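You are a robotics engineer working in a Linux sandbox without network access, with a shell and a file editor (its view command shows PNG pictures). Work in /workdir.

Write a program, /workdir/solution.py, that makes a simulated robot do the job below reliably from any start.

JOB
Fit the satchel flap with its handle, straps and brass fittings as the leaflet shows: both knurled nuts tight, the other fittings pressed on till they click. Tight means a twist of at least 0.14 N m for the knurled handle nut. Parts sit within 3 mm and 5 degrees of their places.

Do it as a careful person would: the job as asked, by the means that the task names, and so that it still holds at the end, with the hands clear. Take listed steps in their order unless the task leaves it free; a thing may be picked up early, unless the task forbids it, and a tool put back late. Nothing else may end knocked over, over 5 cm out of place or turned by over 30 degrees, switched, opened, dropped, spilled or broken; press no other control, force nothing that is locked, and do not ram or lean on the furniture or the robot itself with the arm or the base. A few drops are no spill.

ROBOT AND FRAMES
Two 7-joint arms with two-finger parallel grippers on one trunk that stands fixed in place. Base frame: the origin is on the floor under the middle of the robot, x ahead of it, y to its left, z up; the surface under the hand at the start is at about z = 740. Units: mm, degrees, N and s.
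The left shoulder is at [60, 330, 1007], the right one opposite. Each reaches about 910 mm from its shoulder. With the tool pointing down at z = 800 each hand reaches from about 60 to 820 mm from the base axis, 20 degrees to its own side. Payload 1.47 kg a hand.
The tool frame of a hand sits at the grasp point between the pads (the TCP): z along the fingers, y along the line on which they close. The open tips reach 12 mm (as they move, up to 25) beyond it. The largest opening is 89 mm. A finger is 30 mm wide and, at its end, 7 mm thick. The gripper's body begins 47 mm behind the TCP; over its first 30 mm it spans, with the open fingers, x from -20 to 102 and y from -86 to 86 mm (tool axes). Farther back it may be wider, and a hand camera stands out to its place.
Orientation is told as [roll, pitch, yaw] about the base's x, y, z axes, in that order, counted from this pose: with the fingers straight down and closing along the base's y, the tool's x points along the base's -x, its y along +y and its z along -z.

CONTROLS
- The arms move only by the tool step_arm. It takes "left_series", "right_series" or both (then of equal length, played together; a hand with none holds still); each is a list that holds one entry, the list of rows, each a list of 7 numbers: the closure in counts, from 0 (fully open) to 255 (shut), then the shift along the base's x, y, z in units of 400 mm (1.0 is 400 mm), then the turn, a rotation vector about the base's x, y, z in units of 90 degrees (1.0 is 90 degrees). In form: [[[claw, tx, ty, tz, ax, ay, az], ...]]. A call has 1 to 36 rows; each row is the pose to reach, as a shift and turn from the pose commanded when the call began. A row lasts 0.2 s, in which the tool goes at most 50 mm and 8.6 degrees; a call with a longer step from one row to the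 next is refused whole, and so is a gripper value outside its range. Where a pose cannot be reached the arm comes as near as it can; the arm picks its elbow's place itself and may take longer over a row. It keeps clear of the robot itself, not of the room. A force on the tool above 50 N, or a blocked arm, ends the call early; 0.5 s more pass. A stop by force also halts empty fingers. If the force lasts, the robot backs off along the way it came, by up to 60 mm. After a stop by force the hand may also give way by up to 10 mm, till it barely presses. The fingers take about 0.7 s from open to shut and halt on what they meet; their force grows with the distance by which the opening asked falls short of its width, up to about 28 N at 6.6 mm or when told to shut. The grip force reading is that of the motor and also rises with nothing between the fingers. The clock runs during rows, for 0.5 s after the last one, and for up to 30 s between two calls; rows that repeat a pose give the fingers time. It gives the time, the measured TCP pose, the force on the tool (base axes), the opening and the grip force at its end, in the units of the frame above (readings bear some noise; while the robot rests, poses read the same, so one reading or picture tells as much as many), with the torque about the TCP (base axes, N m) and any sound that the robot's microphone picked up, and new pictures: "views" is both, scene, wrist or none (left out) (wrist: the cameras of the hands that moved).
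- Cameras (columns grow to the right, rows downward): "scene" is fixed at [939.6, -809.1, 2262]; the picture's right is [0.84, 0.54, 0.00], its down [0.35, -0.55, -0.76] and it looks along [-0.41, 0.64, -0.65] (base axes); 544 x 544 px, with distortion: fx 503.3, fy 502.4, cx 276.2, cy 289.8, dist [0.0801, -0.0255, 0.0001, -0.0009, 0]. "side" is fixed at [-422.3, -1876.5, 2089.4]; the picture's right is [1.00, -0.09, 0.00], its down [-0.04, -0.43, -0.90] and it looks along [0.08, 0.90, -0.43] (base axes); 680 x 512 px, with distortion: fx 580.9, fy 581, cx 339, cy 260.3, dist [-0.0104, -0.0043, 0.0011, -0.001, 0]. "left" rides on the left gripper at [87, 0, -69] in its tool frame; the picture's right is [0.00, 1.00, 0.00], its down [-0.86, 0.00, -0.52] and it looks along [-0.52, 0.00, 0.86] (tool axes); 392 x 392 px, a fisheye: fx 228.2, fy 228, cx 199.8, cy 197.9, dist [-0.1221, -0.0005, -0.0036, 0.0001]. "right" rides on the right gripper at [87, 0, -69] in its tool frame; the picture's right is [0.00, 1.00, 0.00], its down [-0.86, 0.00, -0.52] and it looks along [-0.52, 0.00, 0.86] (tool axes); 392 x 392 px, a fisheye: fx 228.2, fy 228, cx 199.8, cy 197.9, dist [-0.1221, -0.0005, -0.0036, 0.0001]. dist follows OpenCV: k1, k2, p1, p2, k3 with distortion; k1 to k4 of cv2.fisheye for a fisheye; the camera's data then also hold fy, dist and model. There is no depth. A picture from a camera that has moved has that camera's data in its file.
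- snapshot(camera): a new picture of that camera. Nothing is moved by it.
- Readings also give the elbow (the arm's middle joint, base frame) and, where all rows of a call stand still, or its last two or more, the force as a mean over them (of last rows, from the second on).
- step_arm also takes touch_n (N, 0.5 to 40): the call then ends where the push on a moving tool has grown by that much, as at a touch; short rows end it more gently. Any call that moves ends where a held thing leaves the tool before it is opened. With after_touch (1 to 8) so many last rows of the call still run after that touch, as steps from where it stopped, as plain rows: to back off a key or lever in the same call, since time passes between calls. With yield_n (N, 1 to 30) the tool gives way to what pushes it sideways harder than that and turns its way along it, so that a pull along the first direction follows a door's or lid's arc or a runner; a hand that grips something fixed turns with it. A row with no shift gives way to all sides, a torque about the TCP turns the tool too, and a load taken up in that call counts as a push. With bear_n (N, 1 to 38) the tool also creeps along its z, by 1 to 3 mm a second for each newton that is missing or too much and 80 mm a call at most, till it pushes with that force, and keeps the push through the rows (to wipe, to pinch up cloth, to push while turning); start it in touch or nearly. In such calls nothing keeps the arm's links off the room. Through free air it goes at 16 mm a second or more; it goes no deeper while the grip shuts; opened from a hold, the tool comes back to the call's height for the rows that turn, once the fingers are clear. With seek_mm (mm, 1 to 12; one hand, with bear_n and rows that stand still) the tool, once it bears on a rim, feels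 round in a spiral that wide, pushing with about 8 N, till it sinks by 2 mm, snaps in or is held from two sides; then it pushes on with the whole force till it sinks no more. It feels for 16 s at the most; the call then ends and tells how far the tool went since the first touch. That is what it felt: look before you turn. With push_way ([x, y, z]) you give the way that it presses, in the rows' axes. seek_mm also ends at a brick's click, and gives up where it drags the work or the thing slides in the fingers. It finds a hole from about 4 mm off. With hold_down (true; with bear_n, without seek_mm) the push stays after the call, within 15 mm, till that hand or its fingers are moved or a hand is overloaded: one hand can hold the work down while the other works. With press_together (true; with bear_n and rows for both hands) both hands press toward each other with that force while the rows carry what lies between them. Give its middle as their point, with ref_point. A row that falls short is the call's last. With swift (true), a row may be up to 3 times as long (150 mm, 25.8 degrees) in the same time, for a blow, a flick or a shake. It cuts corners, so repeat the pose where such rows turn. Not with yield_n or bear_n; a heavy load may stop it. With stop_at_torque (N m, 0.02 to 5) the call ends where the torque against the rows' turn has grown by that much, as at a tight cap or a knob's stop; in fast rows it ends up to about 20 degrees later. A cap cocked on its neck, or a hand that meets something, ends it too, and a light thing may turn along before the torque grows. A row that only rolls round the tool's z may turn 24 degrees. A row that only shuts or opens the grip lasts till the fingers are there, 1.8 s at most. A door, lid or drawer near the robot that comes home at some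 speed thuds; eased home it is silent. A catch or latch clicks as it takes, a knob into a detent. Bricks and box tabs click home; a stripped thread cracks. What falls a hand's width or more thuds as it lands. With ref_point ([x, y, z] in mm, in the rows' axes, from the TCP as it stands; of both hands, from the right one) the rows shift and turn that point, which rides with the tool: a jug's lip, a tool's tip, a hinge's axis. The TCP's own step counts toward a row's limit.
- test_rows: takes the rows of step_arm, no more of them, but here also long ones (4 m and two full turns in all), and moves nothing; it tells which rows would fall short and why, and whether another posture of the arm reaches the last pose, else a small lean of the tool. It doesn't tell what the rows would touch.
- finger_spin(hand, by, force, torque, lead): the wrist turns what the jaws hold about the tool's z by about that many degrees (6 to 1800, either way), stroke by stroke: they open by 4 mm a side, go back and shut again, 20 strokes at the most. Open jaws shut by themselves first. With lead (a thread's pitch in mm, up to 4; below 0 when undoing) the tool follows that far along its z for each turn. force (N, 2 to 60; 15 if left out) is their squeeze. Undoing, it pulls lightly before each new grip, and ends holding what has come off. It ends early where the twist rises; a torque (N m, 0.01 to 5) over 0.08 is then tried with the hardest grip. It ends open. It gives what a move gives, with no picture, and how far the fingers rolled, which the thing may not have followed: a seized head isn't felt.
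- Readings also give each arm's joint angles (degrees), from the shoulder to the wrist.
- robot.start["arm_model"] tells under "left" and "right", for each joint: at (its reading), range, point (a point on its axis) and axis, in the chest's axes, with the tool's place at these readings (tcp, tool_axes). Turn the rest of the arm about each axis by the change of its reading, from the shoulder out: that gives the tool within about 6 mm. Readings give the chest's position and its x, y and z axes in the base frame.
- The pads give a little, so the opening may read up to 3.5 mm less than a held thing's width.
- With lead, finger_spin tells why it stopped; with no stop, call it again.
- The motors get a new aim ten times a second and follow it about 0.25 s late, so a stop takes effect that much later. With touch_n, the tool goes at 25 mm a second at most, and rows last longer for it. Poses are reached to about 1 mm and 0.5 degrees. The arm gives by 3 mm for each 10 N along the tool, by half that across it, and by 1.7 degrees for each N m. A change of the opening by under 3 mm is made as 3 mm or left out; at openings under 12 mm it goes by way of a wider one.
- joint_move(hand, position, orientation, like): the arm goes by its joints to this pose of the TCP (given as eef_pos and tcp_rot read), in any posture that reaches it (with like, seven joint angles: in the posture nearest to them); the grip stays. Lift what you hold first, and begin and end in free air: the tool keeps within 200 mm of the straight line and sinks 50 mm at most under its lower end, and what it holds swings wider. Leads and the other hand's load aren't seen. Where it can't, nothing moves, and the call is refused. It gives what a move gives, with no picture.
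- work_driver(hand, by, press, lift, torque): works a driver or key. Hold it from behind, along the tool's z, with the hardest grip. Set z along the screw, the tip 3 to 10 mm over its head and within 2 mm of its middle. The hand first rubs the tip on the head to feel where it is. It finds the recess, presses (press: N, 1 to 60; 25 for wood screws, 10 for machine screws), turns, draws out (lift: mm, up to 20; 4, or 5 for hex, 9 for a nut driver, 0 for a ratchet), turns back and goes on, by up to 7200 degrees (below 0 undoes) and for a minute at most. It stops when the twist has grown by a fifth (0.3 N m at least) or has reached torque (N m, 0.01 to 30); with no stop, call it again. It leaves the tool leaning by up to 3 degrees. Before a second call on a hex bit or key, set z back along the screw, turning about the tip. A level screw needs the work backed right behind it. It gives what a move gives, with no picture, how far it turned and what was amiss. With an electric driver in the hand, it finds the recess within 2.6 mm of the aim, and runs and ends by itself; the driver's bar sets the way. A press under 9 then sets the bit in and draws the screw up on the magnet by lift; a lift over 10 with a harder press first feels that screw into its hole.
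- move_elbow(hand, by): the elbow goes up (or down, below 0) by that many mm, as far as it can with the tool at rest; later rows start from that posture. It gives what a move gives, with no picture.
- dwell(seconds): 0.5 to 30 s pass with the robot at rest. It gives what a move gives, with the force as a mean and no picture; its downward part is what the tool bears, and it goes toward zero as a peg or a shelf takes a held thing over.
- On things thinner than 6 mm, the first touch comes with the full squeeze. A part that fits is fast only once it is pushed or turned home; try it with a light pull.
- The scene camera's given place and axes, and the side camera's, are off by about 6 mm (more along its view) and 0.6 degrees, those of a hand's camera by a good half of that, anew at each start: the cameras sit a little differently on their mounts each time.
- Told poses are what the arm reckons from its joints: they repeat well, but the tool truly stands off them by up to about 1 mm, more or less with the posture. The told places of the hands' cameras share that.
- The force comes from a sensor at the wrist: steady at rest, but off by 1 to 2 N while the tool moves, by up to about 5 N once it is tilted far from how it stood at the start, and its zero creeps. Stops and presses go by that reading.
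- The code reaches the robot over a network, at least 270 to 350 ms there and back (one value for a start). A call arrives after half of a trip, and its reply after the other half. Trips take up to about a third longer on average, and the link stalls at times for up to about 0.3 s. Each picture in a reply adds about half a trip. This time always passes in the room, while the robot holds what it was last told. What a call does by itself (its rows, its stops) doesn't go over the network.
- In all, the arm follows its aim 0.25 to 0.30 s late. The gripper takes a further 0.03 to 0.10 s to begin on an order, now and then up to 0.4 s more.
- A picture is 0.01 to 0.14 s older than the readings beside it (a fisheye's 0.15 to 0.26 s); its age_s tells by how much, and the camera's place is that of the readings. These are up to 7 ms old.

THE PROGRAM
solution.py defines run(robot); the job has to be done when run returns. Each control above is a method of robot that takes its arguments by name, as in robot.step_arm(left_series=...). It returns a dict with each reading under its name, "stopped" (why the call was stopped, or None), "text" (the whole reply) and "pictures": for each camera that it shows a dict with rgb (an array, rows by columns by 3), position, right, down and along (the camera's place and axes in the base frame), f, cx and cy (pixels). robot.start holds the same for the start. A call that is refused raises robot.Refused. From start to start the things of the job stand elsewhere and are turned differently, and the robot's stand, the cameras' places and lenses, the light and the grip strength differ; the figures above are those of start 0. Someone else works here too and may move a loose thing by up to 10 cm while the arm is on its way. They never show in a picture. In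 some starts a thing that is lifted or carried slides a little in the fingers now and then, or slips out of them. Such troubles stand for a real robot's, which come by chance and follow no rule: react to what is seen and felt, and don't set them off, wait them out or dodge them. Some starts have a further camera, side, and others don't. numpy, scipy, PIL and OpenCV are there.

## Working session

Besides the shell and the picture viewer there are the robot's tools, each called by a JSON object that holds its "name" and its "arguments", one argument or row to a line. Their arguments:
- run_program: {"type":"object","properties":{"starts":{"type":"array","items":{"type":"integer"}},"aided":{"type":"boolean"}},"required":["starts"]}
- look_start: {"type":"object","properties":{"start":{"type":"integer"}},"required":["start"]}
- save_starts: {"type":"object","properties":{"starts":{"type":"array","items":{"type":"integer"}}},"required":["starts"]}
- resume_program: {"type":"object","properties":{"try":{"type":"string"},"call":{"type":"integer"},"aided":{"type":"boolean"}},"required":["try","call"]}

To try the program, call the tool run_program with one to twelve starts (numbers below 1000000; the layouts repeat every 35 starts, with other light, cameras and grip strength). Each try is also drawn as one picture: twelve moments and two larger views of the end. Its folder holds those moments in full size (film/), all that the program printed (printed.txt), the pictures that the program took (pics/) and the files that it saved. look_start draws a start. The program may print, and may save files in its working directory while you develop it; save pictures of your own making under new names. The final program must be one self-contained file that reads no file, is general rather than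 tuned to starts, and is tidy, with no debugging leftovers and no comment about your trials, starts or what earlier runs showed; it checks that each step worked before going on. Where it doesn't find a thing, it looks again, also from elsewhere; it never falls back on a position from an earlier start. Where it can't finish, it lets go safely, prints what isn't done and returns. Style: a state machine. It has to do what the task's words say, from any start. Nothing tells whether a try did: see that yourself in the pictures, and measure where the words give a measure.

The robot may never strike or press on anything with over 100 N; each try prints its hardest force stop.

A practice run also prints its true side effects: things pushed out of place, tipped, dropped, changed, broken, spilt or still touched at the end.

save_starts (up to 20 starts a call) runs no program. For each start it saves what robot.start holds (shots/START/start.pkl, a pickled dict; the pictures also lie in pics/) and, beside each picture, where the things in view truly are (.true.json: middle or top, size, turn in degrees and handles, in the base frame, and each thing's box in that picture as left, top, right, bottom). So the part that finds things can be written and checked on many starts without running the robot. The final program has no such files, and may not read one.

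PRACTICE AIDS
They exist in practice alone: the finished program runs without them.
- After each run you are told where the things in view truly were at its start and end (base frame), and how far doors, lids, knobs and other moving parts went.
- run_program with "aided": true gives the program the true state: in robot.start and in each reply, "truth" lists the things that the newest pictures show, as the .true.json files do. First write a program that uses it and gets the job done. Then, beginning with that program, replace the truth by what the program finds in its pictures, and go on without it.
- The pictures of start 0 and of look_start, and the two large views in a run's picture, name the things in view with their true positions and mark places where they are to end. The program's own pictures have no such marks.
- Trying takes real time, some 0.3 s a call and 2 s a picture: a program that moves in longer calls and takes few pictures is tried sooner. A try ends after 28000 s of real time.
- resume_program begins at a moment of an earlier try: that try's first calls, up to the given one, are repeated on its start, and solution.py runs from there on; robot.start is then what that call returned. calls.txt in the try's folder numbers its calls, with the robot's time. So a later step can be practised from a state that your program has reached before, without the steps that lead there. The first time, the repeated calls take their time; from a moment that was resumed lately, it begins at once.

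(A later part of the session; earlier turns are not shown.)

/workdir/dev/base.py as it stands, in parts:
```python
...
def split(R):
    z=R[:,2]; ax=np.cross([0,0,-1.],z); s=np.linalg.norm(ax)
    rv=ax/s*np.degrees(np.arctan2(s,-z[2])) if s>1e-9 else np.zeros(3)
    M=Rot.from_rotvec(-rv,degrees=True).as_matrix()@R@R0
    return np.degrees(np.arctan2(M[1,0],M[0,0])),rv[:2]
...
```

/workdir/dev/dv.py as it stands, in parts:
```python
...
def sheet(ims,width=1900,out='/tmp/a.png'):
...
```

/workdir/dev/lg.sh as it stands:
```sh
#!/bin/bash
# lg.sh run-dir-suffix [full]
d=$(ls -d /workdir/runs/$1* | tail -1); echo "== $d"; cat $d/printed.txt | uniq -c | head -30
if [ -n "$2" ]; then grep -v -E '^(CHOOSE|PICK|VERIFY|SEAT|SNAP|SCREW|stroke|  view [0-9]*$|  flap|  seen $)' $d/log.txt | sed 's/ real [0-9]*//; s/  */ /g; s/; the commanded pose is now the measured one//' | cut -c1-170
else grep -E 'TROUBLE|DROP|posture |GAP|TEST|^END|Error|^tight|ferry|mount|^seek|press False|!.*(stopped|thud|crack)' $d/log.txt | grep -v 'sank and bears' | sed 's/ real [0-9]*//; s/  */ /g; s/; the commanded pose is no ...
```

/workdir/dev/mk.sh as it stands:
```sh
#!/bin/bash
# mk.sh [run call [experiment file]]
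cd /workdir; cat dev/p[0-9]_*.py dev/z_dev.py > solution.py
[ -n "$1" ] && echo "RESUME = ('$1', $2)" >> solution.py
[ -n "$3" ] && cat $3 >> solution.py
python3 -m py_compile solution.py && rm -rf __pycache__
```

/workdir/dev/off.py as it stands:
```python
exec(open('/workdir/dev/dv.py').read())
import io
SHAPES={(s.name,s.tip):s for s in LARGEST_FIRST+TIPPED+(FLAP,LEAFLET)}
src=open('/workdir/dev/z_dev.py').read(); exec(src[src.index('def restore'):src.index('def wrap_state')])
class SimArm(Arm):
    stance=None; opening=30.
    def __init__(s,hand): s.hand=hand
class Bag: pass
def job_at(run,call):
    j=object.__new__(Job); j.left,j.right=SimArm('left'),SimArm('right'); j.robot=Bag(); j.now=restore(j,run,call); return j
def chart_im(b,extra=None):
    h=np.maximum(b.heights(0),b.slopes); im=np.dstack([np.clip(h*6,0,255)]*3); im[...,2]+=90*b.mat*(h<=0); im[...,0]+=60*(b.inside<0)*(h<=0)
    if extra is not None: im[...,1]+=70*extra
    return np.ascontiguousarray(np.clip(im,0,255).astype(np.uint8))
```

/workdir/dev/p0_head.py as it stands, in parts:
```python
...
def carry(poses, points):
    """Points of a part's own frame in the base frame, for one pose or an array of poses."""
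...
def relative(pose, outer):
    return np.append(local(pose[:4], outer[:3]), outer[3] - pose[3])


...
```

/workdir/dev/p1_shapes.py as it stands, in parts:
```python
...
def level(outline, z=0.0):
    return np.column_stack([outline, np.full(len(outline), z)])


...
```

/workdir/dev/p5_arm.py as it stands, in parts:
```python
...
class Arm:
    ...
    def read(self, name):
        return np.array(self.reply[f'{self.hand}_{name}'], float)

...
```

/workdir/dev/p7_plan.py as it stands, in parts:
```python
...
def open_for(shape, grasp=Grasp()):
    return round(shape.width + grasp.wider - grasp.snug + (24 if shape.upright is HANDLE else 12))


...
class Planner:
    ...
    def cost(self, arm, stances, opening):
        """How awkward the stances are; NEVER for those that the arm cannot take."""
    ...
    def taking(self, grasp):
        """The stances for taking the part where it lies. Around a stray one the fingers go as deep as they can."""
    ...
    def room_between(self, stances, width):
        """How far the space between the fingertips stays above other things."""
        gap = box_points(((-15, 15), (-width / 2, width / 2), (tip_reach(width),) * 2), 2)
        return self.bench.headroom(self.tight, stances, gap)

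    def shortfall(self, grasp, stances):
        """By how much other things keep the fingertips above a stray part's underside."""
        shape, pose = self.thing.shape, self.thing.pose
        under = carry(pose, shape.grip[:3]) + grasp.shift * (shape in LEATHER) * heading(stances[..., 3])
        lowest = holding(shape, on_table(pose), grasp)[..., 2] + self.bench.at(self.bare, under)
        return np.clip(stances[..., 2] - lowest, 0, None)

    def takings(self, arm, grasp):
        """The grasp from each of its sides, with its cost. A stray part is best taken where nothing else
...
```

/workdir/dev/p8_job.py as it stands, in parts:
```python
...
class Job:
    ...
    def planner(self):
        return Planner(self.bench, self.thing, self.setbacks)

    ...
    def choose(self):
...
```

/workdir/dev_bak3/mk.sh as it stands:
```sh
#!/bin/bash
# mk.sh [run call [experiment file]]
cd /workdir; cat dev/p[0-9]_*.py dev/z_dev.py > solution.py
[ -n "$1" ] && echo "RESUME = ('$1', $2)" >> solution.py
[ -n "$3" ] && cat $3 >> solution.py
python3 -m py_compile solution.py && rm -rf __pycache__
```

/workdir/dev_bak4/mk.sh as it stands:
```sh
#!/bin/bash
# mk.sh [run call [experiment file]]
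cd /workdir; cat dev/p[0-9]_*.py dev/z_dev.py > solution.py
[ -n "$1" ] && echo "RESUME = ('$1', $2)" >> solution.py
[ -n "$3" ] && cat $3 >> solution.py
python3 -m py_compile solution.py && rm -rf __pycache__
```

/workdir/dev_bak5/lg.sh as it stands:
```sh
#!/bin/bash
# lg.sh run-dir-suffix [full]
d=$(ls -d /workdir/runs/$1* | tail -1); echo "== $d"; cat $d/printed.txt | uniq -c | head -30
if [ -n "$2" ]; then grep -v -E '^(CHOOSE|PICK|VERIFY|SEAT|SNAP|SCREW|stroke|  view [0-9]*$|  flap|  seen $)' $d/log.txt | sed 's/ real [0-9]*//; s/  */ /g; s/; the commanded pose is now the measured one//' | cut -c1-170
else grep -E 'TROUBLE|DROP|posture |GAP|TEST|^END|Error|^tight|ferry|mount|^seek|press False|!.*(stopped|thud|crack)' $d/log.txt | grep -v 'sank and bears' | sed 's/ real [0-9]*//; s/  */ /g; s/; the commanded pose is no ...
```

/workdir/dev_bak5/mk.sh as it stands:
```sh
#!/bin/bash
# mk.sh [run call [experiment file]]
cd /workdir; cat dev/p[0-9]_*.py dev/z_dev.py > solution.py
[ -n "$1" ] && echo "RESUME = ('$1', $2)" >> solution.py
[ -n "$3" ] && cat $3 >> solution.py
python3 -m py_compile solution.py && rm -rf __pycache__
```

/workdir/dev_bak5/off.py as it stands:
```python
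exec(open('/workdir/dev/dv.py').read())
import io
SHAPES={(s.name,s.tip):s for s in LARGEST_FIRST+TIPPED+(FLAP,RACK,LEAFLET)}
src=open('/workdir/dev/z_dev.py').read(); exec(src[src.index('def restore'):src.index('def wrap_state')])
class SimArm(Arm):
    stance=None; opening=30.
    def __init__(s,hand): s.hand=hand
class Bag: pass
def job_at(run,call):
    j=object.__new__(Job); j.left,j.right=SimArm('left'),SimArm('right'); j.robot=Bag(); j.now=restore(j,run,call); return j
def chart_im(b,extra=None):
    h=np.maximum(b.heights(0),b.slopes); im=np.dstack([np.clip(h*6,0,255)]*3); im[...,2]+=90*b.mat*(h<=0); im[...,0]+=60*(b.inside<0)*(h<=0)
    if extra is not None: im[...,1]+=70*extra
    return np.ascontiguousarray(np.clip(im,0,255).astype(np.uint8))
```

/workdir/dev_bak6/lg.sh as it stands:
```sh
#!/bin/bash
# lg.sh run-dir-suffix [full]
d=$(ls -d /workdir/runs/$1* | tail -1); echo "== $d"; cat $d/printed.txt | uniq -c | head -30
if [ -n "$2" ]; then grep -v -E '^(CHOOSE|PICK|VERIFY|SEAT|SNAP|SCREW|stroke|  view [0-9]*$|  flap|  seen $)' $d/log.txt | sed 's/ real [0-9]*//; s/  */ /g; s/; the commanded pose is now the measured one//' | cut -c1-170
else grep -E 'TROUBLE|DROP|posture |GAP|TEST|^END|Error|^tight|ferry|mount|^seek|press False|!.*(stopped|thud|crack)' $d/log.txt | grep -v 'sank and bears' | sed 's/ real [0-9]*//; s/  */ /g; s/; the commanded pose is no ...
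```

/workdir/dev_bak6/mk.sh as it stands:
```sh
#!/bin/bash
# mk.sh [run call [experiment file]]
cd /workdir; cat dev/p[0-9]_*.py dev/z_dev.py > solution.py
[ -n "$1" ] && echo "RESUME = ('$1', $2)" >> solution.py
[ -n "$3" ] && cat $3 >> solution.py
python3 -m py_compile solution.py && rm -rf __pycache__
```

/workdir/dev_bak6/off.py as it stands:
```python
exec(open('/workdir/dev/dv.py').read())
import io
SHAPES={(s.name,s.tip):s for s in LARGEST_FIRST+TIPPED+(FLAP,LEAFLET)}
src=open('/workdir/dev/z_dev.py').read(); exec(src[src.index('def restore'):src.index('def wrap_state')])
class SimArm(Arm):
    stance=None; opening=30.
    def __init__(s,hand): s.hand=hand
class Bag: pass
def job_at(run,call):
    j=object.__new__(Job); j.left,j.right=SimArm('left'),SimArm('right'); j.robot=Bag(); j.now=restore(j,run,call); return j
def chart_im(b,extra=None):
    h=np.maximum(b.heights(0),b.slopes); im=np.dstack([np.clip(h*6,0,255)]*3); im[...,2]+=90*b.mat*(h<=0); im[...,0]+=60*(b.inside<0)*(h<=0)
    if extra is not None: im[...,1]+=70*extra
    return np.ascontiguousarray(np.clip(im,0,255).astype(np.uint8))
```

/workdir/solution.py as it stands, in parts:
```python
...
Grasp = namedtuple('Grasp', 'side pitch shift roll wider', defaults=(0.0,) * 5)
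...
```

```bash
cd /workdir; cat > /tmp/o3.py <<'E'
exec(open('/workdir/dev/off.py').read())
for a in sys.argv[1:]:
    run,call=a.split(':'); j=job_at(run,int(call))
    if j.thing is None: j.choose()
    j.setbacks=0
    p=j.planner(); t=j.thing; shape=t.shape; arm=j.left
    print(a,t.pose.round(1),relative(j.bench.flap,t.pose).round(1))
    for share in (-1,-.5,0,.5,1):
      for snug in (0,7):
        g=Grasp(shape.sides,0,share*shape.span,snug=snug); st=p.taking(g)
        print(share,snug,'z',st[:,2].round(1),'cost',p.cost(arm,st,open_for(shape,g)).round(),'between',p.room_between(st,shape.width).round(1),'short',p.shortfall(g,st).round(1),[round(c) for c,_ in p.takings(arm,g)])
im=chart_im(j.bench)
cv2.polylines(im,[np.rint((carry(t.pose,level(shape.bulk[0][0]))[:,1::-1]-j.bench.low[::-1])/2).astype(np.int32)],True,(0,255,0))
c=np.rint((t.pose[:2]-j.bench.low)/2).astype(int)
sheet([cv2.resize(im[c[0]-50:c[0]+50,c[1]-50:c[1]+50],None,fx=6,fy=6,interpolation=0)])
E
python3 /tmp/o3.py 046_start51:48 046_start51:56 046_start51:149; dev/lg.sh 046_start51 | head -60
```

```text
046_start51:48 [716.5 115.  740.   -3.6] [ 167.2   61.7    0.  -268.2]
-1 0 z [769.4 779. ] cost [      0. 1000000.] between [4.8 0.4] short [ 4.3 13.9] [48, 1000144]
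-1 7 z [769.9 779. ] cost [      0. 1000000.] between [5.2 0.4] short [ 4.7 13.9] [52, 1000144]
-0.5 0 z [769.4 779. ] cost [      0. 1000000.] between [4.8 0.4] short [ 4.3 13.9] [45, 1000141]
-0.5 7 z [769.9 779. ] cost [      9. 1000000.] between [5.2 0.4] short [ 4.7 13.9] [58, 1000141]
0 0 z [779. 779.] cost [      0. 1000000.] between [0.4 0.4] short [13.9 13.9] [139, 1000139]
0 7 z [779. 779.] cost [      0. 1000000.] between [0.4 0.4] short [13.9 13.9] [139, 1000139]
0.5 0 z [779.  769.4] cost [      0. 1000000.] between [0.4 4.8] short [13.9  4.3] [141, 1000045]
0.5 7 z [779.  769.9] cost [      0. 1000000.] between [0.4 5.2] short [13.9  4.7] [141, 1000050]
1 0 z [779.  769.4] cost [      0. 1000000.] between [0.4 4.8] short [13.9  4.3] [144, 1000048]
1 7 z [779.  769.9] cost [      0. 1000000.] between [0.4 5.2] short [13.9  4.7] [144, 1000052]
046_start51:56 [717.1 115.5 740.   -4.7] [ 166.6   62.3    0.  -269.3]
-1 0 z [770. 779.] cost [      0. 1000000.] between [5.4 0.4] short [ 4.9 13.9] [54, 1000144]
-1 7 z [770. 779.] cost [      0. 1000000.] between [5.4 0.4] short [ 4.9 13.9] [54, 1000144]
-0.5 0 z [770. 779.] cost [      8. 1000000.] between [5.4 0.4] short [ 4.9 13.9] [59, 1000141]
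-0.5 7 z [770. 779.] cost [      8. 1000000.] between [5.4 0.4] short [ 4.9 13.9] [60, 1000141]
0 0 z [779. 779.] cost [      0. 1000000.] between [0.4 0.4] short [13.9 13.9] [139, 1000139]
0 7 z [779. 779.] cost [      0. 1000000.] between [0.4 0.4] short [13.9 13.9] [139, 1000139]
0.5 0 z [779. 770.] cost [      0. 1000000.] between [0.4 5.4] short [13.9  4.9] [141, 1000051]
0.5 7 z [779. 770.] cost [      0. 1000000.] between [0.4 5.4] short [13.9  4.9] [141, 1000051]
1 0 z [779. 770.] cost [      0. 1000000.] between [0.4 5.4] short [13.9  4.9] [144, 1000054]
1 7 z [779. 770.] cost [      0. 1000000.] between [0.4 5.4] short [13.9  4.9] [144, 1000054]
046_start51:149 [625.  125.4 740.  356.5] [166.1 -30.6   0.   92. ]
-1 0 z [770. 772.] cost [  0. 176.] between [5.4 7.4] short [4.9 6.9] [54, 250]
-1 7 z [770. 772.] cost [ 0. 28.] between [5.4 7.4] short [4.9 6.9] [54, 102]
-0.5 0 z [770. 772.] cost [  1. 176.] between [5.4 7.4] short [4.9 6.9] [52, 247]
-0.5 7 z [770. 772.] cost [ 1. 28.] between [5.4 7.4] short [4.9 6.9] [53, 99]
0 0 z [772. 772.] cost [10. 27.] between [7.4 7.4] short [6.9 6.9] [79, 96]
0 7 z [772. 772.] cost [10. 28.] between [7.4 7.4] short [6.9 6.9] [79, 96]
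0.5 0 z [772. 770.] cost [158.  18.] between [7.4 5.4] short [6.9 4.9] [230, 69]
0.5 7 z [772. 770.] cost [10. 19.] between [7.4 5.4] short [6.9 4.9] [82, 70]
1 0 z [772. 770.] cost [158.  17.] between [7.4 5.4] short [6.9 4.9] [232, 71]
1 7 z [772. 770.] cost [10. 17.] between [7.4 5.4] short [6.9 4.9] [84, 71]
== /workdir/runs/046_start51
      1 align: the part slipped out of the fingers
      4 pick: the fingers did not close on the ring tab
      1 pick: the fingers met something above the ring tab
      3 pick: the fingers did not close on the ring tab
      2 pick: the fingers met something above the ring tab
 mount [-1.8 2.85 -1.51 -0.27 0.37 -0.39] [671.1 287.6 740. 264.6] 597
 ! 41 ['stopped in row 13 (left hand): the held thing left the tool']
 TROUBLE Trouble('the part slipped out of the fingers')
 move 51 left 0.0 0.0 -21.0 0.0 0.0 ferry0 tip0 [640. 2. 740. 340.] [716.5 115. 740. -3.6] J [24. 46. -8.]
 TROUBLE Trouble('the fingers did not close on the ring tab')
 move 61 left 0.0 0.0 -9.0 0.0 0.0 ferry0 tip0 [640. 2. 740. 0.] [717.1 115.5 740. -4.7] J [24. 49. -9.]
 move 53 left 0.0 0.0 0.0 0.0 0.0 ferry0 tip0 [654. 2. 740. 20.] [699.5 117.2 740. -4.2] J [24. 46. -8.]
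 move 54 left 0.0 0.0 9.0 0.0 0.0 ferry0 tip0 [654. -12. 740. 340.] [673.7 119.8 740. -3.5] J [24. 43. -7.]
 TROUBLE Trouble('the fingers did not close on the ring tab')
 move 58 left 0.0 0.0 9.0 0.0 0.0 ferry0 tip0 [654. -12. 740. 0.] [674.9 119.8 740. -4.1] J [24. 42. -6.]
 TROUBLE Trouble('the fingers did not close on the ring tab')
 mount [-1.85 3.06 -1.43 -0.21 0.36 -0.36] [671.1 287.9 740. 264.6] 586
 move 59 left 0.0 0.0 21.0 0.0 0.0 ferry0 tip0 [626. -12. 740. 260.] [675.2 119.4 740. 355.9] J [23. 46. -6.]
 move 73 left 0.0 0.0 21.0 0.0 0.0 ferry0 tip0 [626. -12. 740. 260.] [659.4 121. 740. 356.4] J [23. 42. -5.]
 move 53 left 0.0 0.0 -21.0 0.0 0.0 ferry0 tip0 [640. -26. 740. 300.] [607.9 122.3 740. 356.6] J [26. 25. -4.]
 move 59 left 0.0 0.0 -21.0 0.0 0.0 ferry0 tip0 [626. -26. 740. 0.] [625. 125.4 740. 356.5] J [23. 28. -3.]
 TROUBLE Trouble('the fingers did not close on the ring tab')
 move 64 left 0.0 0.0 -15.0 0.0 0.0 ferry0 tip0 [626. -12. 740. 40.] [625.4 125.2 740. 356.2] J [23. 29. -2.]
 move 57 left 0.0 0.0 -15.0 0.0 0.0 ferry0 tip0 [654. -26. 740. 300.] [607.3 126. 740. 356.6] J [23. 26. -3.]
 move 70 left 0.0 0.0 21.0 0.0 0.0 ferry0 tip0 [612. -26. 740. 20.] [563.2 127.3 740. 356.4] J [24. 25. -2.]
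 move 14 left 0.0 0.0 3.0 0.0 0.0 ferry0 tip0 [612. -40. 740. 340.] [520.6 141.4 740. 356.6] J [24. 15. -1.]
 move 5 left 0.0 0.0 -21.0 0.0 0.0 ferry0 tip0 [682. 2. 740. 300.] [723.3 29.6 754. 12.3] J [27. 58. -1.]
 TROUBLE Trouble('the fingers met something above the ring tab')
 move 4 left 0.0 0.0 0.0 0.0 0.0 ferry0 tip0 [654. 2. 740. 320.] [684.4 2.6 740. 300.2] J [22. 56. 11.]
 TROUBLE Trouble('the fingers did not close on the ring tab')
 move 4 left 0.0 0.0 0.0 0.0 0.0 ferry0 tip0 [654. 2. 740. 0.] [683. 1.8 740. 300.3] J [21. 56. 11.]
 TROUBLE Trouble('the fingers did not close on the ring tab')
 move 2 left 0.0 0.0 0.0 0.0 0.0 ferry0 tip0 [654. -26. 740. 340.] [682.8 1.5 740. 300.1] J [21. 56. 12.]
 TROUBLE Trouble('the fingers did not close on the ring tab')
 mount [-1.09 3.09 -1.38 -0.2 0.2 -0.26] [671.1 287.6 740. 264.4] 562
 TROUBLE Trouble('the fingers met something above the ring tab')
 TROUBLE Trouble('the fingers met something above the ring tab')
 move 27 right 15.0 10.0 0.0 0.0 0.0 ferry10 tip0 [654. -26. 740. 20.] [759.3 -97.3 740. 0. ] J [-2. 4. 18.]
 mount [ 3.6 -2.89 7.94 0.21 -0.03 0.03] [671.1 287.5 740. 264.4] 80
 move 27 right 15.0 10.0 0.0 0.0 0.0 ferry10 tip0 [654. -26. 740. 20.] [757.9 -99.3 740. 0. ] J [11. 56. 13.]
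tight True [-0.02 -0.05 -0.1 ] 32
 move 100 right 15.0 49.0 0.0 0.0 0.0 ferry49 tip0 [668. 2. 740. 80.] [869. -38.5 740. 0. ] J [23. 60. -8.]
tight True [-0.07 -0.04 -0.05] 20
 move 12 right 15.0 0.0 0.0 0.0 0.0 ferry0 tip0 [ 584. -124. 740. 0.] [ 719.2 -190.6 740. 0. ] J [ 4. 51. 13.]
 move 75 right 330.0 42.0 0.0 0.0 0.0 ferry42 tip0 [654. -26. 740. 120.] [ 843.3 -175.9 740. 0. ] J [ 26. 56. -11.]
END 746 1761.4 2221 todo 0 cpu 335 MB 493
```

```bash
cd /workdir; cp -r dev dev_bak7; dev/mk.sh; tail -3 solution.py
```

```text
    import resource
    j.run()
    note('END', j.robot.n, j.robot.t, round(time.time() - T0), 'todo', len(j.todo), 'cpu', round(time.process_time()), 'MB', resource.getrusage(0).ru_maxrss // 1024)
```

{"name": "run_program", "arguments": {
  "starts": [35,37,39,44,54,71,73,76],
  "aided": true
}}

```text
start 35: the program ran to its end; ended at 1122 s after 480 calls; force stops 0; side effects: none; picture: runs/047_start35/film.png
truly, at the start (base frame, mm): satchel flap middle [705.0, 327.0, 753.0], turned -92.0 degrees; handle bar middle [668.0, 582.0, 756.0], turned -27.0 degrees; pointed strap middle [696.0, 635.0, 756.0], turned -117.0 degrees; pointed strap middle [724.0, 688.0, 756.0], turned -117.0 degrees; ring tab middle [772.0, 74.0, 758.0], turned 15.0 degrees; ring tab middle [787.0, 16.0, 758.0], turned 15.0 degrees; rolled handle middle [469.0, 365.0, 765.0], turned 77.0 degrees; knurled handle nut middle [681.0, 18.0, 748.0], turned -6.0 degrees; strap keeper middle [522.0, 156.0, 744.0], turned -16.0 degrees; knurled handle nut middle [576.0, 113.0, 748.0], turned -29.0 degrees; strap keeper middle [552.0, -18.0, 744.0], turned 101.0 degrees; rivet cap middle [592.0, -144.0, 745.0], turned -18.0 degrees;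 rivet cap middle [514.0, 235.0, 745.0], turned -162.0 degrees; rivet cap middle [558.0, -171.0, 745.0], turned 103.0 degrees; rivet cap middle [720.0, -36.0, 745.0], turned 104.0 degrees; rivet cap middle [500.0, 90.0, 745.0], turned 18.0 degrees
truly, at the end (base frame, mm): satchel flap middle [676.0, 329.0, 753.0], turned -95.0 degrees; handle bar middle [746.0, 322.0, 747.0], turned 85.0 degrees; pointed strap middle [610.0, 249.0, 747.0], turned -95.0 degrees; pointed strap middle [625.0, 418.0, 747.0], turned -94.0 degrees; ring tab middle [736.0, 210.0, 753.0], turned -94.0 degrees; ring tab middle [756.0, 437.0, 753.0], turned 85.0 degrees; rolled handle middle [746.0, 324.0, 778.0], turned 85.0 degrees; knurled handle nut middle [754.0, 409.0, 765.0], turned 101.0 degrees; strap keeper middle [597.0, 251.0, 750.0], turned -95.0 degrees; knurled handle nut middle [739.0, 237.0, 765.0], turned 65.0 degrees; strap keeper middle [612.0, 420.0, 750.0], turned -95.0 degrees; rivet cap middle [689.0, 413.0, 754.0], turned 34.0 degrees; rivet cap middle [736.0, 205.0, 758.0], turned -164.0 degrees; rivet cap middle [637.0, 247.0, 754.0], turned 145.0 degrees; rivet cap middle [652.0, 417.0, 754.0], turned 54.0 degrees; rivet cap middle [756.0, 441.0, 758.0], turned 70.0 degrees

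start 37: the program ran to its end; ended at 1273 s after 559 calls; force stops 0; side effects: none; picture: runs/047_start37/film.png
truly, at the start (base frame, mm): satchel flap middle [572.0, 201.0, 753.0], turned -82.0 degrees; handle bar middle [553.0, 439.0, 756.0], turned 1.0 degrees; pointed strap middle [552.0, 499.0, 756.0], turned -89.0 degrees; pointed strap middle [551.0, 559.0, 756.0], turned -89.0 degrees; ring tab middle [570.0, -25.0, 758.0], turned -29.0 degrees; ring tab middle [540.0, -77.0, 758.0], turned -29.0 degrees; rolled handle middle [407.0, 181.0, 765.0], turned -83.0 degrees; knurled handle nut middle [621.0, -207.0, 748.0], turned 165.0 degrees; strap keeper middle [693.0, -40.0, 744.0], turned 132.0 degrees; knurled handle nut middle [659.0, -148.0, 748.0], turned 69.0 degrees; strap keeper middle [581.0, -155.0, 744.0], turned -93.0 degrees; rivet cap middle [343.0, 112.0, 745.0], turned 119.0 degrees; rivet cap middle [493.0, -214.0, 745.0], turned 56.0 degrees; rivet cap middle [344.0, -109.0, 745.0], turned 89.0 degrees; rivet cap middle [422.0, 369.0, 745.0], turned -83.0 degrees; oval turn lock middle [457.0, -129.0, 749.0], turned 174.0 degrees
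truly, at the end (base frame, mm): satchel flap middle [570.0, 200.0, 753.0], turned -84.0 degrees; handle bar middle [640.0, 208.0, 747.0], turned -84.0 degrees; pointed strap middle [520.0, 109.0, 747.0], turned -84.0 degrees; pointed strap middle [503.0, 278.0, 747.0], turned -83.0 degrees; ring tab middle [651.0, 94.0, 753.0], turned -84.0 degrees; ring tab middle [628.0, 321.0, 753.0], turned 96.0 degrees; rolled handle middle [639.0, 208.0, 778.0], turned -84.0 degrees; knurled handle nut middle [631.0, 293.0, 765.0], turned -82.0 degrees; strap keeper middle [489.0, 277.0, 750.0], turned 96.0 degrees; knurled handle nut middle [649.0, 122.0, 765.0], turned 124.0 degrees; strap keeper middle [507.0, 108.0, 750.0], turned -84.0 degrees; rivet cap middle [652.0, 90.0, 758.0], turned -12.0 degrees; rivet cap middle [529.0, 281.0, 754.0], turned -48.0 degrees; rivet cap middle [547.0, 112.0, 754.0], turned 80.0 degrees; rivet cap middle [584.0, 116.0, 754.0], turned 127.0 degrees; rivet cap middle [627.0, 325.0, 758.0], turned -76.0 degrees
align: the part slipped out of the fingers
set_down: the part slipped out of the fingers

start 39: the program ran to its end; ended at 1496 s after 659 calls; force stops 0; side effects: none; picture: runs/047_start39/film.png
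truly, at the start (base frame, mm): satchel flap middle [620.0, 268.0, 753.0], turned -91.0 degrees; handle bar middle [622.0, 531.0, 756.0], turned -6.0 degrees; pointed strap middle [629.0, 591.0, 756.0], turned -96.0 degrees; pointed strap middle [635.0, 650.0, 756.0], turned -96.0 degrees; ring tab middle [639.0, 43.0, 758.0], turned 11.0 degrees; ring tab middle [650.0, -15.0, 758.0], turned 11.0 degrees; rolled handle middle [439.0, 311.0, 765.0], turned 94.0 degrees; knurled handle nut middle [488.0, -199.0, 748.0], turned 150.0 degrees; strap keeper middle [540.0, -1.0, 744.0], turned 89.0 degrees; knurled handle nut middle [414.0, -72.0, 748.0], turned -35.0 degrees; strap keeper middle [663.0, -144.0, 744.0], turned 165.0 degrees; rivet cap middle [430.0, 63.0, 745.0], turned 84.0 degrees; rivet cap middle [480.0, -39.0, 745.0], turned 94.0 degrees; rivet cap middle [522.0, 54.0, 745.0], turned 21.0 degrees; rivet cap middle [373.0, 380.0, 745.0], turned 98.0 degrees; rivet cap middle [381.0, 160.0, 745.0], turned 177.0 degrees
truly, at the end (base frame, mm): satchel flap middle [622.0, 270.0, 753.0], turned -94.0 degrees; handle bar middle [693.0, 265.0, 747.0], turned -94.0 degrees; pointed strap middle [558.0, 189.0, 747.0], turned -94.0 degrees; pointed strap middle [570.0, 359.0, 747.0], turned -95.0 degrees; ring tab middle [684.0, 151.0, 753.0], turned -94.0 degrees; ring tab middle [700.0, 379.0, 753.0], turned 86.0 degrees; rolled handle middle [692.0, 266.0, 778.0], turned 86.0 degrees; knurled handle nut middle [698.0, 351.0, 765.0], turned -94.0 degrees; strap keeper middle [544.0, 190.0, 750.0], turned 86.0 degrees; knurled handle nut middle [686.0, 179.0, 765.0], turned 67.0 degrees; strap keeper middle [557.0, 360.0, 750.0], turned -94.0 degrees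; rivet cap middle [621.0, 185.0, 754.0], turned 94.0 degrees; rivet cap middle [584.0, 187.0, 754.0], turned 31.0 degrees; rivet cap middle [684.0, 147.0, 758.0], turned 90.0 degrees; rivet cap middle [701.0, 383.0, 758.0], turned -160.0 degrees; rivet cap middle [596.0, 357.0, 754.0], turned -117.0 degrees
pick: the fingers did not close on the ring tab
set_down: the part slipped out of the fingers
pick: the fingers did not close on the pointed strap
align: the part slipped out of the fingers
verify: the pointed strap does not sit at its place
pick: the fingers did not close on the rivet cap
align: the part slipped out of the fingers
verify: the rivet cap does not sit at its place
align: the part slipped out of the fingers
align: the part slipped out of the fingers

start 44: the program ran to its end; ended at 1259 s after 544 calls; force stops 0; side effects: none; picture: runs/047_start44/film.png
truly, at the start (base frame, mm): satchel flap middle [414.0, 229.0, 753.0], turned -84.0 degrees; handle bar middle [480.0, 449.0, 756.0], turned 0.0 degrees; pointed strap middle [481.0, 509.0, 756.0], turned -90.0 degrees; pointed strap middle [481.0, 569.0, 756.0], turned -90.0 degrees; ring tab middle [399.0, -28.0, 758.0], turned 21.0 degrees; ring tab middle [421.0, -84.0, 758.0], turned 21.0 degrees; rolled handle middle [228.0, 272.0, 765.0], turned 74.0 degrees; knurled handle nut middle [263.0, 49.0, 748.0], turned 23.0 degrees; strap keeper middle [299.0, -109.0, 744.0], turned 169.0 degrees; knurled handle nut middle [436.0, 38.0, 748.0], turned 5.0 degrees; strap keeper middle [267.0, 101.0, 744.0], turned -90.0 degrees; rivet cap middle [481.0, -242.0, 745.0], turned -29.0 degrees; rivet cap middle [357.0, -143.0, 745.0], turned 56.0 degrees; rivet cap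 middle [230.0, -134.0, 745.0], turned -147.0 degrees; rivet cap middle [215.0, 42.0, 745.0], turned -91.0 degrees; rivet cap middle [400.0, -233.0, 745.0], turned 137.0 degrees
truly, at the end (base frame, mm): satchel flap middle [418.0, 228.0, 753.0], turned -87.0 degrees; handle bar middle [488.0, 232.0, 747.0], turned -87.0 degrees; pointed strap middle [364.0, 140.0, 747.0], turned -87.0 degrees; pointed strap middle [354.0, 309.0, 747.0], turned -87.0 degrees; ring tab middle [494.0, 118.0, 753.0], turned -87.0 degrees; ring tab middle [482.0, 347.0, 753.0], turned 93.0 degrees; rolled handle middle [487.0, 233.0, 778.0], turned -87.0 degrees; knurled handle nut middle [493.0, 147.0, 765.0], turned 150.0 degrees; strap keeper middle [341.0, 309.0, 750.0], turned 93.0 degrees; knurled handle nut middle [483.0, 318.0, 765.0], turned -103.0 degrees; strap keeper middle [351.0, 140.0, 750.0], turned -86.0 degrees; rivet cap middle [381.0, 312.0, 754.0], turned 33.0 degrees; rivet cap middle [428.0, 144.0, 754.0], turned 87.0 degrees; rivet cap middle [481.0, 350.0, 758.0], turned -39.0 degrees; rivet cap middle [495.0, 115.0, 758.0], turned -27.0 degrees; rivet cap middle [391.0, 142.0, 754.0], turned 106.0 degrees
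align: the part slipped out of the fingers
align: the knurled handle nut has slid in the fingers
align: the part slipped out of the fingers

start 54: the program ran to its end; ended at 1112 s after 494 calls; force stops 0; side effects: none; picture: runs/047_start54/film.png
truly, at the start (base frame, mm): satchel flap middle [599.0, 273.0, 753.0], turned -97.0 degrees; handle bar middle [606.0, 520.0, 756.0], turned 1.0 degrees; pointed strap middle [605.0, 580.0, 756.0], turned -89.0 degrees; pointed strap middle [604.0, 640.0, 756.0], turned -89.0 degrees; ring tab middle [677.0, 41.0, 758.0], turned 10.0 degrees; ring tab middle [687.0, -18.0, 758.0], turned 10.0 degrees; rolled handle middle [406.0, 412.0, 765.0], turned -71.0 degrees; knurled handle nut middle [388.0, -158.0, 748.0], turned -92.0 degrees; strap keeper middle [589.0, 31.0, 744.0], turned 58.0 degrees; knurled handle nut middle [382.0, 69.0, 748.0], turned -107.0 degrees; strap keeper middle [762.0, -86.0, 744.0], turned 77.0 degrees; rivet cap middle [634.0, 91.0, 745.0], turned -101.0 degrees; rivet cap middle [421.0, 218.0, 745.0], turned 62.0 degrees; rivet cap middle [369.0, 236.0, 745.0], turned -26.0 degrees; rivet cap middle [480.0, -23.0, 745.0], turned 77.0 degrees; rivet cap middle [609.0, -95.0, 745.0], turned 75.0 degrees
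truly, at the end (base frame, mm): satchel flap middle [608.0, 267.0, 753.0], turned -96.0 degrees; handle bar middle [678.0, 260.0, 747.0], turned 85.0 degrees; pointed strap middle [541.0, 188.0, 747.0], turned -95.0 degrees; pointed strap middle [558.0, 356.0, 747.0], turned -95.0 degrees; ring tab middle [667.0, 147.0, 753.0], turned -95.0 degrees; ring tab middle [689.0, 374.0, 753.0], turned 84.0 degrees; rolled handle middle [677.0, 261.0, 778.0], turned 85.0 degrees; knurled handle nut middle [686.0, 346.0, 765.0], turned 47.0 degrees; strap keeper middle [528.0, 189.0, 750.0], turned -95.0 degrees; knurled handle nut middle [669.0, 175.0, 765.0], turned -116.0 degrees; strap keeper middle [545.0, 359.0, 750.0], turned 84.0 degrees; rivet cap middle [621.0, 351.0, 754.0], turned 44.0 degrees; rivet cap middle [689.0, 378.0, 758.0], turned -115.0 degrees; rivet cap middle [666.0, 143.0, 758.0], turned 160.0 degrees; rivet cap middle [584.0, 355.0, 754.0], turned 123.0 degrees; rivet cap middle [605.0, 182.0, 754.0], turned 57.0 degrees

start 71: the program ran to its end; ended at 1159 s after 509 calls; force stops 0; side effects: none; picture: runs/047_start71/film.png
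truly, at the start (base frame, mm): satchel flap middle [648.0, 294.0, 753.0], turned -91.0 degrees; handle bar middle [636.0, 522.0, 756.0], turned -10.0 degrees; pointed strap middle [647.0, 581.0, 756.0], turned -100.0 degrees; pointed strap middle [657.0, 640.0, 756.0], turned -100.0 degrees; ring tab middle [716.0, 63.0, 758.0], turned 8.0 degrees; ring tab middle [724.0, 3.0, 758.0], turned 8.0 degrees; rolled handle middle [462.0, 321.0, 765.0], turned 86.0 degrees; knurled handle nut middle [627.0, -186.0, 748.0], turned -162.0 degrees; strap keeper middle [501.0, 127.0, 744.0], turned -177.0 degrees; knurled handle nut middle [877.0, -52.0, 748.0], turned -97.0 degrees; strap keeper middle [676.0, -114.0, 744.0], turned 32.0 degrees; rivet cap middle [756.0, -52.0, 745.0], turned 96.0 degrees; rivet cap middle [422.0, 129.0, 745.0], turned 38.0 degrees; rivet cap middle [547.0, -212.0, 745.0], turned 119.0 degrees; rivet cap middle [503.0, 161.0, 745.0], turned 12.0 degrees; rivet cap middle [626.0, 114.0, 745.0], turned -136.0 degrees
truly, at the end (base frame, mm): satchel flap middle [649.0, 293.0, 753.0], turned -92.0 degrees; handle bar middle [719.0, 291.0, 747.0], turned -92.0 degrees; pointed strap middle [588.0, 210.0, 747.0], turned -91.0 degrees; pointed strap middle [593.0, 379.0, 747.0], turned -92.0 degrees; ring tab middle [715.0, 176.0, 753.0], turned -91.0 degrees; ring tab middle [723.0, 405.0, 753.0], turned 88.0 degrees; rolled handle middle [719.0, 291.0, 778.0], turned -92.0 degrees; knurled handle nut middle [716.0, 205.0, 765.0], turned -25.0 degrees; strap keeper middle [574.0, 210.0, 750.0], turned 89.0 degrees; knurled handle nut middle [722.0, 377.0, 765.0], turned -70.0 degrees; strap keeper middle [580.0, 380.0, 750.0], turned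 88.0 degrees; rivet cap middle [620.0, 379.0, 754.0], turned 142.0 degrees; rivet cap middle [715.0, 173.0, 758.0], turned -100.0 degrees; rivet cap middle [723.0, 409.0, 758.0], turned -168.0 degrees; rivet cap middle [651.0, 208.0, 754.0], turned -137.0 degrees; rivet cap middle [614.0, 209.0, 754.0], turned -37.0 degrees

start 73: the program ran to its end; ended at 1931 s after 610 calls; force stops 0; side effects: none; picture: runs/047_start73/film.png
truly, at the start (base frame, mm): satchel flap middle [662.0, 236.0, 753.0], turned -93.0 degrees; handle bar middle [622.0, 484.0, 756.0], turned 0.0 degrees; pointed strap middle [623.0, 544.0, 756.0], turned -90.0 degrees; pointed strap middle [623.0, 604.0, 756.0], turned -90.0 degrees; ring tab middle [669.0, -18.0, 758.0], turned 3.0 degrees; ring tab middle [672.0, -77.0, 758.0], turned 3.0 degrees; rolled handle middle [462.0, 349.0, 765.0], turned 63.0 degrees; knurled handle nut middle [699.0, 52.0, 748.0], turned 127.0 degrees; strap keeper middle [695.0, -142.0, 744.0], turned 132.0 degrees; knurled handle nut middle [485.0, -160.0, 748.0], turned -30.0 degrees; strap keeper middle [549.0, -144.0, 744.0], turned 63.0 degrees; rivet cap middle [639.0, -183.0, 745.0], turned -155.0 degrees; rivet cap middle [609.0, 56.0, 745.0], turned -134.0 degrees; rivet cap middle [507.0, 144.0, 745.0], turned 8.0 degrees; rivet cap middle [533.0, -55.0, 745.0], turned 157.0 degrees; rivet cap middle [470.0, -86.0, 745.0], turned -42.0 degrees
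truly, at the end (base frame, mm): satchel flap middle [656.0, 244.0, 753.0], turned -95.0 degrees; handle bar middle [726.0, 239.0, 747.0], turned -95.0 degrees; pointed strap middle [623.0, 544.0, 756.0], turned -90.0 degrees; pointed strap middle [623.0, 604.0, 756.0], turned -90.0 degrees; ring tab middle [716.0, 125.0, 753.0], turned -95.0 degrees; ring tab middle [736.0, 352.0, 753.0], turned 85.0 degrees; rolled handle middle [726.0, 240.0, 778.0], turned 85.0 degrees; knurled handle nut middle [699.0, 52.0, 748.0], turned 127.0 degrees; strap keeper middle [695.0, -142.0, 744.0], turned 132.0 degrees; knurled handle nut middle [485.0, -160.0, 748.0], turned -30.0 degrees; strap keeper middle [549.0, -144.0, 744.0], turned 63.0 degrees; rivet cap middle [639.0, -183.0, 745.0], turned -155.0 degrees; rivet cap middle [609.0, 56.0, 745.0], turned -134.0 degrees; rivet cap middle [507.0, 144.0, 745.0], turned 8.0 degrees; oval turn lock middle [811.0, -72.0, 749.0], turned 61.0 degrees; name card frame middle [538.0, 32.0, 744.0], turned -82.0 degrees
verify: the rolled handle does not sit at its place
verify: the rolled handle does not sit at its place
verify: the rolled handle does not sit at its place
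verify: the rolled handle does not sit at its place
approach: the rolled handle is not where it was
verify: the rolled handle does not sit at its place
verify: the rolled handle does not sit at its place
verify: the rolled handle does not sit at its place
verify: the rolled handle does not sit at its place
verify: the rolled handle does not sit at its place
verify: the rolled handle does not sit at its place
verify: the rolled handle does not sit at its place
approach: the rolled handle is not where it was
approach: the rolled handle is not where it was
verify: the rolled handle does not sit at its place
verify: the rolled handle does not sit at its place
not done: rolled handle
not done: knurled handle nut
not done: knurled handle nut
not done: pointed strap
not done: pointed strap
not done: rivet cap
not done: rivet cap
not done: rivet cap
not done: rivet cap
not done: rivet cap
not done: rivet cap
not done: strap keeper
not done: strap keeper
not done: name card frame
not done: oval turn lock

start 76: the program ran to its end; ended at 1235 s after 533 calls; force stops 0; side effects: none; picture: runs/047_start76/film.png
truly, at the start (base frame, mm): satchel flap middle [589.0, 269.0, 753.0], turned -90.0 degrees; handle bar middle [512.0, 532.0, 756.0], turned -9.0 degrees; pointed strap middle [522.0, 591.0, 756.0], turned -99.0 degrees; pointed strap middle [531.0, 650.0, 756.0], turned -99.0 degrees; ring tab middle [656.0, 24.0, 758.0], turned -9.0 degrees; ring tab middle [647.0, -36.0, 758.0], turned -9.0 degrees; rolled handle middle [408.0, 355.0, 765.0], turned 85.0 degrees; knurled handle nut middle [591.0, -101.0, 748.0], turned 11.0 degrees; strap keeper middle [778.0, -20.0, 744.0], turned 155.0 degrees; knurled handle nut middle [782.0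, -178.0, 748.0], turned 36.0 degrees; strap keeper middle [725.0, 38.0, 744.0], turned -71.0 degrees; rivet cap middle [485.0, 98.0, 745.0], turned -64.0 degrees; rivet cap middle [612.0, -192.0, 745.0], turned -31.0 degrees; rivet cap middle [363.0, 106.0, 745.0], turned 41.0 degrees; rivet cap middle [436.0, 179.0, 745.0], turned 145.0 degrees; rivet cap middle [530.0, -15.0, 745.0], turned 164.0 degrees
truly, at the end (base frame, mm): satchel flap middle [590.0, 266.0, 753.0], turned -91.0 degrees; handle bar middle [660.0, 265.0, 747.0], turned -91.0 degrees; pointed strap middle [528.0, 182.0, 747.0], turned -91.0 degrees; pointed strap middle [533.0, 352.0, 747.0], turned -91.0 degrees; ring tab middle [656.0, 151.0, 753.0], turned -91.0 degrees; ring tab middle [663.0, 379.0, 753.0], turned 89.0 degrees; rolled handle middle [659.0, 265.0, 778.0], turned -91.0 degrees; knurled handle nut middle [658.0, 178.0, 765.0], turned 113.0 degrees; strap keeper middle [520.0, 353.0, 750.0], turned -91.0 degrees; knurled handle nut middle [662.0, 350.0, 765.0], turned -56.0 degrees; strap keeper middle [516.0, 183.0, 750.0], turned -91.0 degrees; rivet cap middle [593.0, 181.0, 754.0], turned -47.0 degrees; rivet cap middle [560.0, 352.0, 754.0], turned -77.0 degrees; rivet cap middle [657.0, 146.0, 758.0], turned -97.0 degrees; rivet cap middle [663.0, 382.0, 758.0], turned 9.0 degrees; rivet cap middle [556.0, 182.0, 754.0], turned 179.0 degrees
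align: the part slipped out of the fingers
align: the part slipped out of the fingers
```

```bash
cd /workdir; grep -n -E 'verify|held|view|flap' runs/047_start73/log.txt | sed -n 20,75p | cut -c1-150; cat dev/pv.py; for r in 35 37 39 44 54 71 76; do grep -h 'verify rolled' runs/047_start$r/log.txt; done
```

```text
36:  flap [663.8 234.8 740.  266.6] 130
37:verify handle bar [-0.6  0.5  0.   0. ] 0.43
40:  view 17 true [-2.7  0.3] z 754.0 754.0 yaw 3.0 2.5 tilt 0
46:  view 18 true [-0.7  1.4] z 770.0 770.6 yaw -93.0 -93.6 tilt 0
47:  flap [663.8 234.5 740.  266.3] 58
48:held ring tab [0.02 0.1  0.   0.1 ] 0.5
52:  view 19 true [-0.8  1.4] z 749.0 749.0 yaw -93.0 -93.5 tilt 0
53:  flap [663.5 234.1 740.  266.6] 121
54:verify ring tab [-0.2  0.6  0.   0.3] 0.56
57:  view 20 true [-1.7  0.1] z 754.0 754.0 yaw 3.0 2.5 tilt 0
63:  view 21 true [-0.3  0.2] z 770.0 770.2 yaw 86.0 86.5 tilt 0
64:  flap [663.4 235.  740.  266.6] 53
65:held ring tab [-0.46  0.06  0.    0.13] 0.51
69:  view 22 true [-0.5  0.8] z 749.0 749.0 yaw 87.0 86.6 tilt 0
70:  flap [663.4 235.  740.  266.6] 90
71:verify ring tab [-0.4 -0.5  0.   0.1] 0.53
75:  view 23 true [-1.1  0.6] z 738.0 740.0 yaw 63.0 63.1 tilt 0
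82:  view 24 true [-0.9 -0.1] z 773.0 776.1 yaw -93.0 -93.3 tilt 1
83:  flap [663.8 235.  740.  266.5] 95
84:held rolled handle [0.15 0.64 0.   0.17] 0.43
89:  view 25 true [-0.7  0.8] z 751.0 753.1 yaw -94.0 -93.7 tilt 0
90:  flap [664.  234.6 740.  266.6] 123
91:verify rolled handle [-1.1 -0.2  0.  -0.1] 0.48
95:  view 26 true [-0.7  0.8] z 751.0 753.1 yaw -94.0 -93.7 tilt 0
98:  view 27 true [-1.3  1. ] z 751.0 747.0 yaw -94.0 -93.6 tilt 0
107:  view 28 true [0.4 3.8] z 738.0 740.0 yaw 60.0 60.0 tilt 0
113:  view 29 true [-0.3  0.8] z 774.0 776.3 yaw -93.0 -93.4 tilt 1
114:  flap [663.7 234.7 740.  266.4] 92
115:held rolled handle [ 0.5  -0.29  0.    0.88] 0.42
124:  view 30 true [-2.   1.3] z 751.0 756.1 yaw -94.0 -93.3 tilt 0
125:  flap [662.4 237.1 740.  266.3] 133
126:verify rolled handle [-0.4  0.4  0.   0.1] 0.47
130:  view 31 true [-2.   1.3] z 751.0 756.1 yaw -94.0 -93.3 tilt 0
133:  view 32 true [-1.5  1.9] z 751.0 747.0 yaw -94.0 -93.6 tilt 0
135:  view 33 true [-1.8 -2.8] z 751.0 747.0 yaw -94.0 -93.7 tilt 0
144:  view 34 true [0.4 3.8] z 738.0 740.0 yaw 80.0 80.0 tilt 0
150:  view 35 true [-0.6 -0. ] z 774.0 775.9 yaw -94.0 -93.7 tilt 0
151:  flap [662.3 237.  740.  266.3] 93
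152:held rolled handle [0.68 0.23 0.   0.08] 0.43
156:  view 36 true [-1.6  0.8] z 751.0 752.9 yaw -94.0 -93.7 tilt 0
157:  flap [662.4 236.9 740.  266.3] 129
158:verify rolled handle [-0.9  0.3  0.   0.2] 0.49
162:  view 37 true [-1.6  0.8] z 751.0 752.9 yaw -94.0 -93.7 tilt 0
164:  view 38 true [-1.6  0.8] z 751.0 752.9 yaw -94.0 -93.7 tilt 0
166:  view 39 true [-1.6  0.8] z 751.0 752.9 yaw -94.0 -93.7 tilt 0
169:  view 40 true [-0.3  5.2] z 751.0 747.0 yaw -94.0 -93.7 tilt 0
171:  view 41 true [-1.8 -1.5] z 751.0 747.0 yaw -94.0 -93.6 tilt 0
180:  view 42 true [-0.6  3.8] z 738.0 740.0 yaw 80.0 80.0 tilt 0
186:  view 43 true [-0.7  0.7] z 774.0 776.2 yaw -93.0 -93.3 tilt 1
187:  flap [662.  237.5 740.  266.3] 92
188:held rolled handle [ 0.18 -0.24  0.    0.14] 0.43
192:  view 44 true [-1.2  0.5] z 751.0 753.3 yaw -94.0 -93.7 tilt 0
193:  flap [662.3 237.2 740.  266.3] 135
194:verify rolled handle [-0.8  0.4  0.   0.2] 0.48
198:  view 45
199:  view 46
# pv.py run:index[:R[:zoom]] ... : views cropped round the thing, with its believed outline
exec(open('/workdir/dev/dv.py').read())
ALL={(s.name,s.tip):s for s in LARGEST_FIRST+TIPPED}; C={}; ims=[]
for a in sys.argv[1:]:
    a=a.split(':'); run=a[0]; K=C.setdefault(run,None) or load(run); C[run]=K
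    for i in a[1].split(','):
        k=K[int(i)]; v=vk(k); R=int(a[2]) if len(a)>2 else 196; z=int(a[3]) if len(a)>3 else max(1,round(230/R))
        n,p,tip=k['thing'] or (None,np.r_[k['flap'][:3],0],0); T=[t for t in k['truth'] or [] if t['name']==n]
        c=np.array(min(T,key=lambda t:apart(t['centre'],p))['centre'],float) if T else p[:3]
        u=np.clip(v.project(c).astype(int),R,392-R)
        ims.append(draw(v,[(ALL[n,tip],p)] if n and len(a)>4 else [],z,(u[0]-R,u[1]-R,u[0]+R,u[1]+R),1.3,False))
sheet(ims,1700)
verify rolled handle [-0.9 -0.2  0.   0.3] 0.44
verify rolled handle [0.8 0.2 0.  0. ] 0.51
verify rolled handle [0.9 0.2 0.  0.2] 0.5
verify rolled handle [ 0.6 -0.1  0.   0.3] 0.48
verify rolled handle [0.8 0.2 0.  0. ] 0.48
verify rolled handle [-0.9  0.1  0.   0.2] 0.48
verify rolled handle [-1.2  0.2  0.  -0.2] 0.51
```

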